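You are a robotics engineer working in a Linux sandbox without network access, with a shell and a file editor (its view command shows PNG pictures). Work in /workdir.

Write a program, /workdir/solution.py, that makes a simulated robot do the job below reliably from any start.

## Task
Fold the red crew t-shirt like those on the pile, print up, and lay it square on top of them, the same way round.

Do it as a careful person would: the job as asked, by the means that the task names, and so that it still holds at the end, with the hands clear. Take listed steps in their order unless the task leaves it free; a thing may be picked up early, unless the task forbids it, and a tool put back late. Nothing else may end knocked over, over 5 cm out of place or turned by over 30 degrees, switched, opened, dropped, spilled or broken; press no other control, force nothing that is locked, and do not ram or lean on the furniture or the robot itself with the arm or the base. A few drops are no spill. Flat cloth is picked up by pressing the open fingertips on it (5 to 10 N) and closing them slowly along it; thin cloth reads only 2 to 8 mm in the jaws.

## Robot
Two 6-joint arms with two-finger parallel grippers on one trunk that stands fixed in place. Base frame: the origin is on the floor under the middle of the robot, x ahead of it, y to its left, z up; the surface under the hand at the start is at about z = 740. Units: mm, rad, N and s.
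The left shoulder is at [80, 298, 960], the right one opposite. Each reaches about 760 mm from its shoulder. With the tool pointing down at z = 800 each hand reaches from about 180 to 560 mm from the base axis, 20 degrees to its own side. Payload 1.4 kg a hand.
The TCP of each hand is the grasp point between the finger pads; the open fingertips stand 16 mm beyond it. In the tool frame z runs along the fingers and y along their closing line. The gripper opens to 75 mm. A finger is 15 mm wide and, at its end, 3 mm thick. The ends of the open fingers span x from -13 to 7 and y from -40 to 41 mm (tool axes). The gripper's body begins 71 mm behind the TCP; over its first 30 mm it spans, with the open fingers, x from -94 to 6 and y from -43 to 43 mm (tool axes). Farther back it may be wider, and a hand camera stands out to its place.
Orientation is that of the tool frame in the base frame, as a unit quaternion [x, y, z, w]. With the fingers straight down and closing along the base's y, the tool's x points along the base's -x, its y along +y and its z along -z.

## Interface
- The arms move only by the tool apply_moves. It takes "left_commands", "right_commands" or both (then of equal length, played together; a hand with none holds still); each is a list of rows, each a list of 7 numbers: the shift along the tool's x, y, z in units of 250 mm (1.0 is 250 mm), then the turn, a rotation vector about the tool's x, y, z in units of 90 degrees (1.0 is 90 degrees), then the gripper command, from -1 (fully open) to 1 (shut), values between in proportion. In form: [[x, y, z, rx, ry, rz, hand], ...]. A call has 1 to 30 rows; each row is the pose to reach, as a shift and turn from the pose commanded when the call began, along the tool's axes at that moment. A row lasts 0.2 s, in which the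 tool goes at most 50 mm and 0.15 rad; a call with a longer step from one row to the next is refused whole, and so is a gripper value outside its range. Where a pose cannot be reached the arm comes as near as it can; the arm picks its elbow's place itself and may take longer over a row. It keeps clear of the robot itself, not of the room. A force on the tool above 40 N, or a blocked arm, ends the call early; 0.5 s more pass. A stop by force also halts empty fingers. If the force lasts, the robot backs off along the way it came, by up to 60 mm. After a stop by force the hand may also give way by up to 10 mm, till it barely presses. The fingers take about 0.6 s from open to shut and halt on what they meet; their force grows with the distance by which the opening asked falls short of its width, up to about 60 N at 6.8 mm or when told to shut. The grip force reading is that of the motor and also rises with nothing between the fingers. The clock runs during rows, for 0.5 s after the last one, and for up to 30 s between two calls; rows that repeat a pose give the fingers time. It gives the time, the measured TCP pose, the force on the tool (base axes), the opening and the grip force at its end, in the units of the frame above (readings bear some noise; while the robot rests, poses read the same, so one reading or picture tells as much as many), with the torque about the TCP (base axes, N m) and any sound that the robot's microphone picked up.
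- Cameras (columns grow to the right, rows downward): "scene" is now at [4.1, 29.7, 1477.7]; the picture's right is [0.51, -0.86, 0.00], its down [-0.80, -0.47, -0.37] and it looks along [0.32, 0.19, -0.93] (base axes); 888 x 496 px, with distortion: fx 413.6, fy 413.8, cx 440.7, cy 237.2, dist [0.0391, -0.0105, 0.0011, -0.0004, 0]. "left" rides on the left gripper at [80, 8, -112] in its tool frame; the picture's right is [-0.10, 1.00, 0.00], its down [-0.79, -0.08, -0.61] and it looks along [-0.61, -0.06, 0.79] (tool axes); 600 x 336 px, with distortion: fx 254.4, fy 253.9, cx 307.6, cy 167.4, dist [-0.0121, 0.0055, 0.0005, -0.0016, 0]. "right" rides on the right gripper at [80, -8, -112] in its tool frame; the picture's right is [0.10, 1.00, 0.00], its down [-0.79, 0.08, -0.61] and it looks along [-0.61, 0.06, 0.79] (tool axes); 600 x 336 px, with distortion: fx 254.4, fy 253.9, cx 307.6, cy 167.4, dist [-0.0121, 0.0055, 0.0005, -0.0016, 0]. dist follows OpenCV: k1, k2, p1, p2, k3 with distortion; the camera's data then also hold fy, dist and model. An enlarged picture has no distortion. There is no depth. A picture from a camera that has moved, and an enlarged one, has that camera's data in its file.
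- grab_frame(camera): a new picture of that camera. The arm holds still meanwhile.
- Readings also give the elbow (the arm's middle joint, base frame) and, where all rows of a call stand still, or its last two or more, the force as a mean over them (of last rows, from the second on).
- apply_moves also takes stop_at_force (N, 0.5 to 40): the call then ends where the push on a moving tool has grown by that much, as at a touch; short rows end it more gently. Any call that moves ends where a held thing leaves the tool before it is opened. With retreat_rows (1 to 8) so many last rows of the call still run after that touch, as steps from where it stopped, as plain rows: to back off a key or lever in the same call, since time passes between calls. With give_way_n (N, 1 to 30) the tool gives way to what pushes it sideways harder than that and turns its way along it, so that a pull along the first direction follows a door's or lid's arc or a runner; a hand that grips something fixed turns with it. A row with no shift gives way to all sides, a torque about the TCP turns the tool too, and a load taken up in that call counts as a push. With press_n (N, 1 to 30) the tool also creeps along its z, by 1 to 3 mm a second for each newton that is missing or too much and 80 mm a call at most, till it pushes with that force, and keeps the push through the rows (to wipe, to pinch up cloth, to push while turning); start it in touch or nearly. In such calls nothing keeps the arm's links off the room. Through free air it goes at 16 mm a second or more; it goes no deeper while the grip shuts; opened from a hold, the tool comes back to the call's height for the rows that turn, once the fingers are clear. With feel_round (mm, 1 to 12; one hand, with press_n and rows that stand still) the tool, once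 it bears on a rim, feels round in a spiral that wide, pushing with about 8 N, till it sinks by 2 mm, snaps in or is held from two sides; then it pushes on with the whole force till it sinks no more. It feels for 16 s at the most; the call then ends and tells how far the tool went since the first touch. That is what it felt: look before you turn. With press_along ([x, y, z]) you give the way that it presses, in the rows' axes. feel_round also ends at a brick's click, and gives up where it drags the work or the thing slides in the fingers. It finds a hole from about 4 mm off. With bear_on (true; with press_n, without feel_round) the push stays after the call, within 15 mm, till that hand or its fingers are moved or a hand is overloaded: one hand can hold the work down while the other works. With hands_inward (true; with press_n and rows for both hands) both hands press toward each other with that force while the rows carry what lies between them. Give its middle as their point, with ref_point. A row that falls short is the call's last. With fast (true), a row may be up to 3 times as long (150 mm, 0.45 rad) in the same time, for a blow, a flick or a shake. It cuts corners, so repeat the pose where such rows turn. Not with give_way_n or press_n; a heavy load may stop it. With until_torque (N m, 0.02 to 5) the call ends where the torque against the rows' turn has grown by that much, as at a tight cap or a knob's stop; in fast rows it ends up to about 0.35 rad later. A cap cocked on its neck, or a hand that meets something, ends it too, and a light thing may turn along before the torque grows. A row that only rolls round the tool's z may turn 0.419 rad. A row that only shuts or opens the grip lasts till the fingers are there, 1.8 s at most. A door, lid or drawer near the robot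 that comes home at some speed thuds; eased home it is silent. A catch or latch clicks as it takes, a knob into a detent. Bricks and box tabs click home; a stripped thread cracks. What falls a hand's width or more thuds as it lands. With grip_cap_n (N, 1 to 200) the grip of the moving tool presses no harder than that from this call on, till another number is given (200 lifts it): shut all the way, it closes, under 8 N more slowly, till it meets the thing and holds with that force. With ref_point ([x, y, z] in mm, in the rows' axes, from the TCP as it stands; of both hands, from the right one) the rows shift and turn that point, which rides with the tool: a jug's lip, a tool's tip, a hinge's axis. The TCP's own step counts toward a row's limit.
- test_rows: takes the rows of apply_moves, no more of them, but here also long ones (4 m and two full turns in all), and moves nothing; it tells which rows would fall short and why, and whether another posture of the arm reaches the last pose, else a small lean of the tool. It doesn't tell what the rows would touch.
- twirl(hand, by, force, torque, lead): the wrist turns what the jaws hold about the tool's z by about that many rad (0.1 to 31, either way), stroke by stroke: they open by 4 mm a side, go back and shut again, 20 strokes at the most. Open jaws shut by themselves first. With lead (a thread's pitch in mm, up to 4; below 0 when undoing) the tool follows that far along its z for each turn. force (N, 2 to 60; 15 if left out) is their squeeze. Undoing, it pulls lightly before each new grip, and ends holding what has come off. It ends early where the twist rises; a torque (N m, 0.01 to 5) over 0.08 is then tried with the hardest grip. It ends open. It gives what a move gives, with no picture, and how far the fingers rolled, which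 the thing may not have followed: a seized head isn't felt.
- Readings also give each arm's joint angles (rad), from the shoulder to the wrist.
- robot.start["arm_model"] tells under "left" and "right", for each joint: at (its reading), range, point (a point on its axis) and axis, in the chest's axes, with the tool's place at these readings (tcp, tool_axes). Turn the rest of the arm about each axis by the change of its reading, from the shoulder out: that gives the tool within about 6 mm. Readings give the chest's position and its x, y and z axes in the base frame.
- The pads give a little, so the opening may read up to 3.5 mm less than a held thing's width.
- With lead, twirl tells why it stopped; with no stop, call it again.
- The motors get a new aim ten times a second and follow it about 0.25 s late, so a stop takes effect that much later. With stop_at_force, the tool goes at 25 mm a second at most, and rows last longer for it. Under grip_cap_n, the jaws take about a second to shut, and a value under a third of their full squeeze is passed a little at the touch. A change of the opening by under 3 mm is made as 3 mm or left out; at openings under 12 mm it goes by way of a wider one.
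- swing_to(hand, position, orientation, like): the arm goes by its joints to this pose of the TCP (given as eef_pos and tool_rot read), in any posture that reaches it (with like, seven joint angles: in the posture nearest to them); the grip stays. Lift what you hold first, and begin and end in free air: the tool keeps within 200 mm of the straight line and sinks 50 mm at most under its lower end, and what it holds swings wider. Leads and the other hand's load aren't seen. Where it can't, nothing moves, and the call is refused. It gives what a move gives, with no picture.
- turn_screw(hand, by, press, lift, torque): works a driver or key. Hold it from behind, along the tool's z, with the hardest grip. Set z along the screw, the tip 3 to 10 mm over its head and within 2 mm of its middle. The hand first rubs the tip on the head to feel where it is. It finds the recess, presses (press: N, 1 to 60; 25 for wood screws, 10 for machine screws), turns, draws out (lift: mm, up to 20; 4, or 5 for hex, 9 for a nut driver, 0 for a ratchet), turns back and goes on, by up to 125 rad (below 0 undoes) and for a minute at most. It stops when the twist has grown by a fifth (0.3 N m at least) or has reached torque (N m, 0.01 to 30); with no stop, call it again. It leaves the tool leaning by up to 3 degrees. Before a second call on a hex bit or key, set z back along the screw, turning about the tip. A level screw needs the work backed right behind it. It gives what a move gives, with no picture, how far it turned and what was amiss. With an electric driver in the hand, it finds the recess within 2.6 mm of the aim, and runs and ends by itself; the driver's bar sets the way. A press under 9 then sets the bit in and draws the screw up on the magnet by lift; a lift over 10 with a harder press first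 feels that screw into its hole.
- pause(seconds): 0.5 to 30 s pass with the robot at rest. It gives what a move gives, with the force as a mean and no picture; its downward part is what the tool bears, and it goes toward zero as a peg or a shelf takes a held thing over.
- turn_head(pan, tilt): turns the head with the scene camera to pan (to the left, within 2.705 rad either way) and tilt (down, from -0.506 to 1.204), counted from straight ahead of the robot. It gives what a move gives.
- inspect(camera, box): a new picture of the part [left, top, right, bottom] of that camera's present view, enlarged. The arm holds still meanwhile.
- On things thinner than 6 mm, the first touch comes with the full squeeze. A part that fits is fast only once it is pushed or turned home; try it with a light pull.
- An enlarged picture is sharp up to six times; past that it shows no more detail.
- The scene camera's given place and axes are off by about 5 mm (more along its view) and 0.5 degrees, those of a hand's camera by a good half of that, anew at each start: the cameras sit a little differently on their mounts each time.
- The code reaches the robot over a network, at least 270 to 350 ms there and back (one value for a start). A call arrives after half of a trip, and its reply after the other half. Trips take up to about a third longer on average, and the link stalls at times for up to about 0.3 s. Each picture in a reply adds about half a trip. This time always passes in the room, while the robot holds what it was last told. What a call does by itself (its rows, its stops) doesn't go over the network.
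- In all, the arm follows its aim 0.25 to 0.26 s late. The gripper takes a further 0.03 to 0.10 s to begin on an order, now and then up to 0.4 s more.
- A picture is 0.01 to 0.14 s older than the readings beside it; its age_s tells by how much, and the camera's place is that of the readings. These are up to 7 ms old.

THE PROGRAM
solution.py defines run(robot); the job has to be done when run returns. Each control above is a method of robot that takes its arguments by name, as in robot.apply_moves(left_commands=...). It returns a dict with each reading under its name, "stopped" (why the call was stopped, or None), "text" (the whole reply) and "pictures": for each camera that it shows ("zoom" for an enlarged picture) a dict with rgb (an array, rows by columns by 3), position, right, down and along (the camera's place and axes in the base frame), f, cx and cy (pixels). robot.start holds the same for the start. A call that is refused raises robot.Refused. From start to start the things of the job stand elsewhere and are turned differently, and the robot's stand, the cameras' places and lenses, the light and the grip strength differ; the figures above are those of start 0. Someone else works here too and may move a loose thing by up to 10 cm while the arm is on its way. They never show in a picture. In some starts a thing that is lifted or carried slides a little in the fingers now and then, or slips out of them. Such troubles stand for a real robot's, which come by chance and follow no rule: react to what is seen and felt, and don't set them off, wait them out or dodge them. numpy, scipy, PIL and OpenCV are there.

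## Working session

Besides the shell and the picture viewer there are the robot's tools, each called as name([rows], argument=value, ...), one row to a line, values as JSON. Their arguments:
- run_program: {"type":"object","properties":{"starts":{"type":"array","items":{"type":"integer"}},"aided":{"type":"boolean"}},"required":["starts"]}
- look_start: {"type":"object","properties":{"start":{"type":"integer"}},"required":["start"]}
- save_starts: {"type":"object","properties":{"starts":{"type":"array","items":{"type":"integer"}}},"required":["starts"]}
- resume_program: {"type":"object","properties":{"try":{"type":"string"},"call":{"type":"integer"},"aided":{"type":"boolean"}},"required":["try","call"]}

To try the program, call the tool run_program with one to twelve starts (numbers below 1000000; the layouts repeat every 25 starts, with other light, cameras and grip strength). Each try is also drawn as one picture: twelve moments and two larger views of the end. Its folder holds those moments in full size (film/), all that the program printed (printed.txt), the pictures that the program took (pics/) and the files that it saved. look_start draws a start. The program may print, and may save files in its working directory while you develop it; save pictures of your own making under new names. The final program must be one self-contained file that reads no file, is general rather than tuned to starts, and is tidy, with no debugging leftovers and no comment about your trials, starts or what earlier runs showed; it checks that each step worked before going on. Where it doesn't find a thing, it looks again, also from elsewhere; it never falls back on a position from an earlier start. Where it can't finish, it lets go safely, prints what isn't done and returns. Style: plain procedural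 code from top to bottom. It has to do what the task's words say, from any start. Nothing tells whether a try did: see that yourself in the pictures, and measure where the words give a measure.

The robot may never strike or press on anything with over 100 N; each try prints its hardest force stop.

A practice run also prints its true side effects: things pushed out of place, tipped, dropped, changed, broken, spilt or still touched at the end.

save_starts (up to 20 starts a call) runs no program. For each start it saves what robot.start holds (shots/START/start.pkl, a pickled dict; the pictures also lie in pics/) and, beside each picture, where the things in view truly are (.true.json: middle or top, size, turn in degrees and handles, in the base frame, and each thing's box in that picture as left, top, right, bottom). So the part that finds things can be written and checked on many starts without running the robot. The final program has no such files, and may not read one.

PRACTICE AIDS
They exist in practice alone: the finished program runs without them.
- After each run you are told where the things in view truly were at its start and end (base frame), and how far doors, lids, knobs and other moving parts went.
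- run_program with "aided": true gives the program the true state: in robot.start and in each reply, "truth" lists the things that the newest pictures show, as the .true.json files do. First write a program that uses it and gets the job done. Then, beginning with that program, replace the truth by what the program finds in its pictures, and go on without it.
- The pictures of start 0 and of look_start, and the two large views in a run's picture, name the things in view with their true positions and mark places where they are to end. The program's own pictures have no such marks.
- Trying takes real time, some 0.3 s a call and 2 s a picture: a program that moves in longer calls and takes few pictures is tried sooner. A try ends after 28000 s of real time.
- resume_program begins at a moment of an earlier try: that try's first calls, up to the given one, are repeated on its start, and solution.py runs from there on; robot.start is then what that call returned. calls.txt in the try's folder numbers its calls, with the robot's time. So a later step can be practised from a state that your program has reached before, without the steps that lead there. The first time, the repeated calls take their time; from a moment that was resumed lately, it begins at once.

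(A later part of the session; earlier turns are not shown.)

View /tmp/a.png

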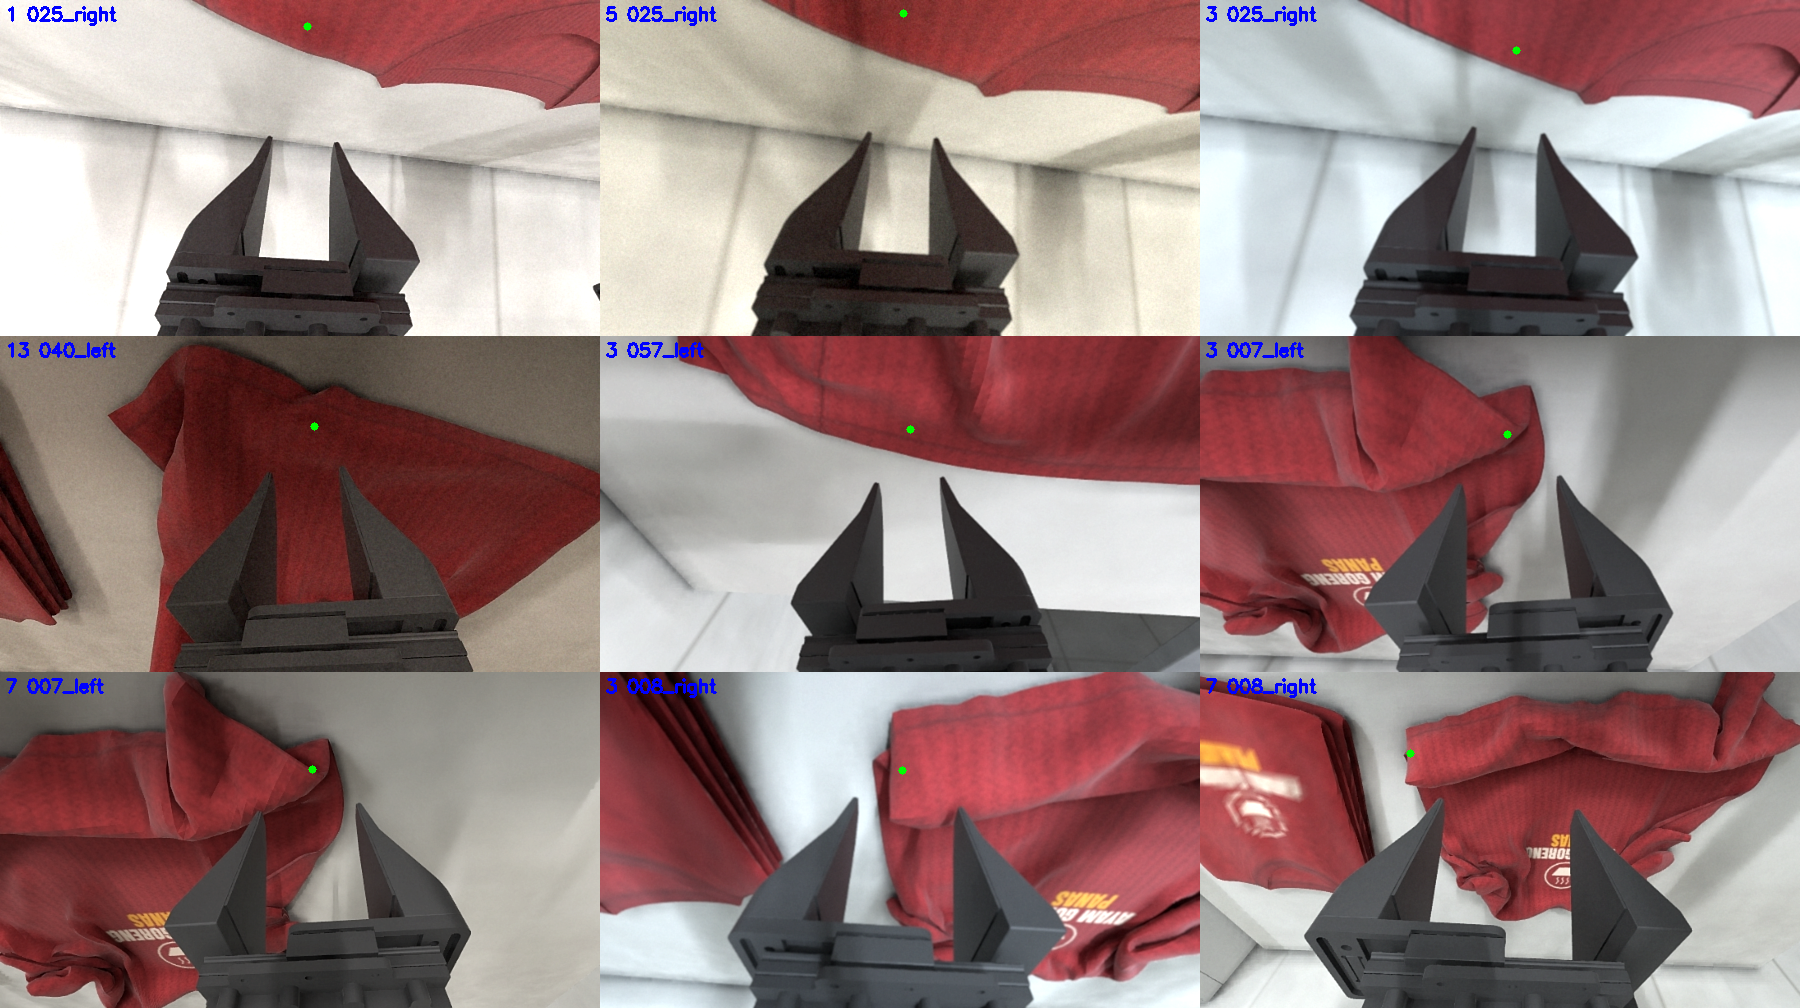

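View /tmp/b.png

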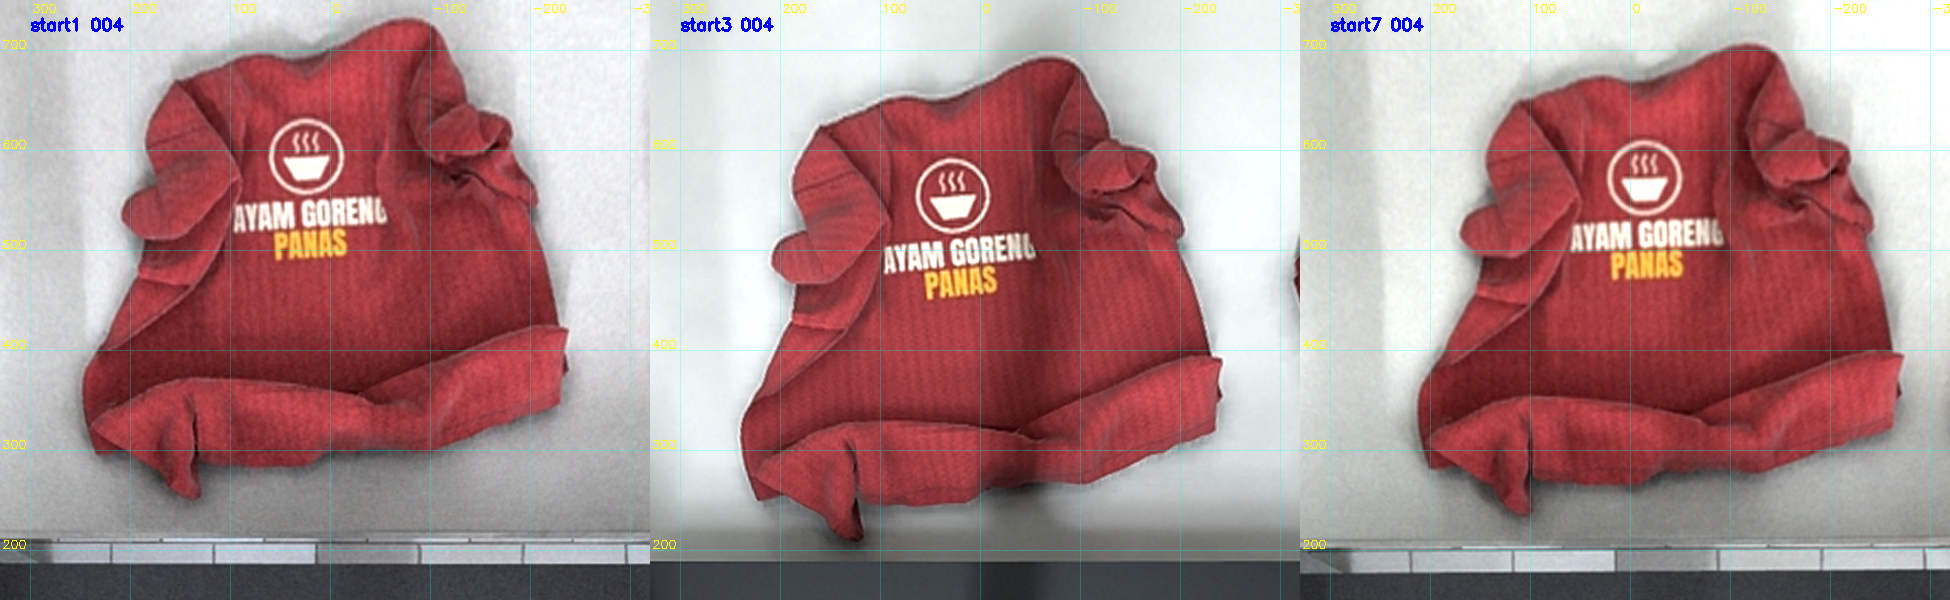

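```bash
cd /workdir; grep -n "press_n" dev/*.py | head; sed -n 1,60p dev/e2.py; cat dev/t_kin.py dev/fake.py; grep -E "closed|truth" runs/006_start8/log.txt | cut -c1-220; grep carry runs/006_start8/log.txt | cut -c1-160
```

```text
dev/e1.py:11:    jaws(robot, HANDS, 50, n=8, press_n=6); log('pressed')
dev/e1.py:13:    jaws(robot, HANDS, 0, n=10, press_n=6); log('closed')

VAR = {413.6: 0, 334.2: 1, 369.5: 2, 335.3: 3, 386.5: 4, 367.2: 5, 381.9: 6, 315.9: 7}
def run(robot):
    begin(robot)
    v = VAR[robot.start['pictures']['scene']['f']]
    note(robot.turn_head(pan=0.1, tilt=0.95))
    if v == 0:
        park(robot, ['left'])
        pinch(robot, {'right': ((258, 272), 70, None)}, pics=True)
        go(robot, right=[(300, 220, 830, 60), (350, 60, 860, 50)])
        snap(robot); snap(robot, camera='right', quiet=True)
        pinch(robot, {'left': ((503, 348), 10, None, 768)}, opening=50, pics=True)
        go(robot, left=[(480, 380, 900, 10), (380, 450, 1150, 20), (300, 450, 1400, 30)], right=[(350, 20, 880, 50), (380, -50, 1080, 40), (300, -70, 1300, 40)])
        snap(robot); snap(robot, camera='left', quiet=True)
        go(robot, left=[(230, 450, 1400, 30), (450, 450, 1190, 20), (700, 450, 950, 15)], right=[(230, -70, 1300, 40), (450, -70, 1090, 30), (690, -70, 850, 20)])
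        snap(robot)
        go(robot, left=[(620, 450, 870, 15), (520, 450, 785, 15)], right=[(660, -70, 830, 20), (600, -70, 785, 20)])
    if v == 1:
        park(robot, ['right'])
        pinch(robot, {'left': ((372, -68), -60, None)}, opening=40, pics=True)
        go(robot, left=[(350, -40, 830, -60), (380, 130, 860, -50)])
        snap(robot); snap(robot, camera='left', quiet=True)
        pinch(robot, {'right': ((590, -35), 35, None)}, opening=45, pics=True)
        go(robot, right=[(530, -50, 900, 30), (400, -40, 1150, 30), (300, -20, 1400, 40)], left=[(380, 250, 880, -30), (380, 450, 1080, 0), (300, 500, 1300, 30)])
        snap(robot); snap(robot, camera='right', quiet=True)
        go(robot, right=[(230, -20, 1400, 40), (450, -20, 1190, 30), (700, -20, 950, 25)], left=[(230, 500, 1300, 30), (450, 500, 1090, 20), (690, 500, 850, 15)])
        snap(robot)
        go(robot, right=[(620, -20, 870, 25), (520, -20, 785, 25)], left=[(660, 500, 830, 15), (600, 500, 785, 15)])
    if v == 2:
        pinch(robot, {'left': ((503, 348), 10, None, 768), 'right': ((590, -35), 35, None)}, opening=48, pics=True)
        go(robot, left=[(500, 380, 900, 10), (520, 430, 1150, 10), (560, 440, 1380, 10)], right=[(560, -60, 900, 30), (520, -130, 1150, 20), (560, -150, 1380, 15)])
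        snap(robot); snap(robot, camera='left', quiet=True)
        go(robot, left=[(700, 440, 1300, 10), (480, 440, 1050, 10), (270, 440, 790, 10, -10)], right=[(700, -150, 1300, 15), (480, -150, 1050, 15), (270, -150, 790, 15, -10)])
    if v == 3:
        pinch(robot, {'left': ((254, 275), 0, -20), 'right': ((380, -72), 22, 0)}, opening=45, pics=True)
        go(robot, left=[(300, 300, 880, 0), (480, 345, 1150, 0), (540, 345, 1460, 0)], right=[(390, -70, 880, 20), (480, -75, 1150, 20), (540, -75, 1460, 20)])
        snap(robot); snap(robot, camera='left', quiet=True)
        go(robot, left=[(620, 345, 1400, 0), (700, 345, 1250, 0), (480, 345, 1030, 0), (260, 345, 790, 0, -15)], right=[(620, -75, 1400, 20), (700, -75, 1250, 20), (480, -75, 1030, 15), (260, -75, 790, 10, -15)])
    let_go(robot, HANDS)
    go(robot, **{h: [(*np.maximum(aim[h][0][:2], [330, -999]), 950)] for h in HANDS})
    park(robot)
    snap(robot)
    log('end')
import sys,os; os.chdir('/tmp'); sys.argv=sys.argv[:1]
src=open('/workdir/dev/fake.py').read().replace("S.run(r)","test(S,r)")
exec(src)
def test(S,r):
    S.say=print; S.log_extra=lambda r:None
    S.note(r.start)
    for h in S.HANDS: S.aim[h],S.grip[h]=S.measured(h),75.
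    import json
    th=json.load(open(f'/workdir/shots/{N}/pics/000_scene.true.json'))['things']
    pile=(np.array(th[1]['centre'][:2])-[7,0],S.heading(th[1]['yaw']+90))
    c=np.array(th[0]['centre'][:2]); up=S.unit(np.array(th[0]['neck'][:2])-c)
    S.park(r); e=S.pile_edge(pile); X=np.array([1.,0]); Y=np.array([0,-1.])
    S.shake_top(r,pile,S.rectangle(c+30*up,up,180,230),(c+125*up,up)); m=max(e+300,0)
    S.hang_by_shoulders(r,pile,S.rectangle(np.array([450,m]),X,200,230),(np.array([485,m]),X))
    S.first_side(r,pile,S.rectangle(np.array([500,m]),X,200,230))
    S.second_side(r,pile,S.rectangle(np.array([430,e+410]),Y,340,185),(np.array([385,e+235]),Y))
    S.onto_pile(r,pile,S.rectangle(np.array([385,e+410]),Y,340,140),(np.array([385,e+235]),Y))
for N in (0,10,18,6): run(N)
"""kinematic dry run: checks row lengths and reach"""
import sys,pickle,importlib.util,numpy as np
from scipy.spatial.transform import Rotation as Rot
def run(start):
    spec=importlib.util.spec_from_file_location('s','/workdir/solution.py'); S=importlib.util.module_from_spec(spec); spec.loader.exec_module(S)
    class R:
        Refused=RuntimeError
        def __init__(s):
            s.start=pickle.load(open(f'/workdir/shots/{start}/start.pkl','rb')); s.d=dict(s.start)
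        def rep(s,dt=0.5):
            s.d['time_s']+=dt; d=dict(s.d); d['pictures']=dict(d['pictures'],zoom=d['pictures']['scene']); return d
        def apply_moves(s,**k):
            n=0
            for h in S.HANDS:
                rows=k.get(h+'_commands')
                if not rows: continue
                n=len(rows)
                p0=np.array(s.d[h+'_eef_pos']);R0=Rot.from_quat(s.d[h+'_tool_rot']); lp,lR=p0,R0; worst=(9,None)
                for r in rows:
                    p=p0+R0.apply(np.array(r[:3])*250);Rr=R0*Rot.from_rotvec(np.array(r[3:6])*np.pi/2)
                    f=3 if k.get('fast') else 1
                    assert np.linalg.norm(p-lp)<=50*f and (lR.inv()*Rr).magnitude()<=.15*f,(p,lp)
                    lp,lR=p,Rr
                    q,room=S.joints(h,p,Rr.as_matrix())
                    if room<worst[0]: worst=(room,p.round(),q)
                    cam=p+Rr.apply([80,0,-112])
                    if cam[2]<762 or (cam[0]<190 and abs(cam[1])<435 and 850<cam[2]<915): print('  !! camera',h,cam.round())
                if worst[0]<0.02: print('  !! reach',h,worst)
                s.d[h+'_eef_pos']=[round(float(v),1) for v in p];s.d[h+'_tool_rot']=list(Rr.as_quat())
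            return s.rep(n*.2+.9)
        def swing_to(s,hand,position,orientation,**k):
            s.d[hand+'_eef_pos']=position;s.d[hand+'_tool_rot']=orientation; return s.rep(2)
        def __getattr__(s,n): return lambda **k: s.rep()
    r=R(); S.log=lambda t:None; S.run(r); print('start',start,'time',r.d['time_s'])
for a in sys.argv[1:]: run(int(a))
   truth {centre: [414, -40, 757], top_z: 803, own_corners: [[180, 86, 742], [294, -273, 742], [534, -219, 766], [434, 142, 753]], lies_open: 0.45, neck: [590, -22, 742]}
[18s/175] closed | l (269,156,755) e(3,-12,12) F(0,-1,9) w3.4 g46 | r (326,-265,761) e(1,10,18) F(0,2,15) w2.8 g17
   truth {centre: [735, 71, 1006], top_z: 1242, own_corners: [[684, 194, 979], [728, -226, 1155], [716, -141, 741], [747, 247, 953]], lies_open: 0.13, neck: [770, 187, 785]}
   truth {centre: [443, 70, 751], top_z: 788, own_corners: [[301, 187, 745], [221, -221, 742], [698, -142, 741], [471, 225, 741]], lies_open: 0.6, neck: [695, 196, 745]}
[4s/3] carry | l (121,560,999) e(1,-0,-1) F(0,-3,-2) w75.0 g0 | r (121,-558,1000) e(1,2,0) F(-0,3,-2) w75.0 g0
[8s/11] carry | l (278,168,893) e(-2,-0,3) F(-2,2,0) w56.0 g0 | r (326,-278,891) e(-1,-3,1) F(-2,-1,1) w56.0 g0
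[23s/275] carry | l (699,213,1218) e(-1,-3,-10) F(-8,1,-6) w3.2 g45 | r (698,-213,1203) e(-2,2,-6) F(-9,-0,-6) w2.6 g16
[28s/351] carry | l (232,211,776) e(0,-4,1) F(-2,0,1) w3.2 g45 | r (251,-214,775) e(1,1,0) F(-2,-2,0) w2.6 g17
[39s/430] carry | l (121,560,1001) e(1,0,1) F(-0,-4,-2) w30.2 g0 | r (119,-562,1001) e(-1,-2,1) F(-1,3,-1) w29.6 g0
```

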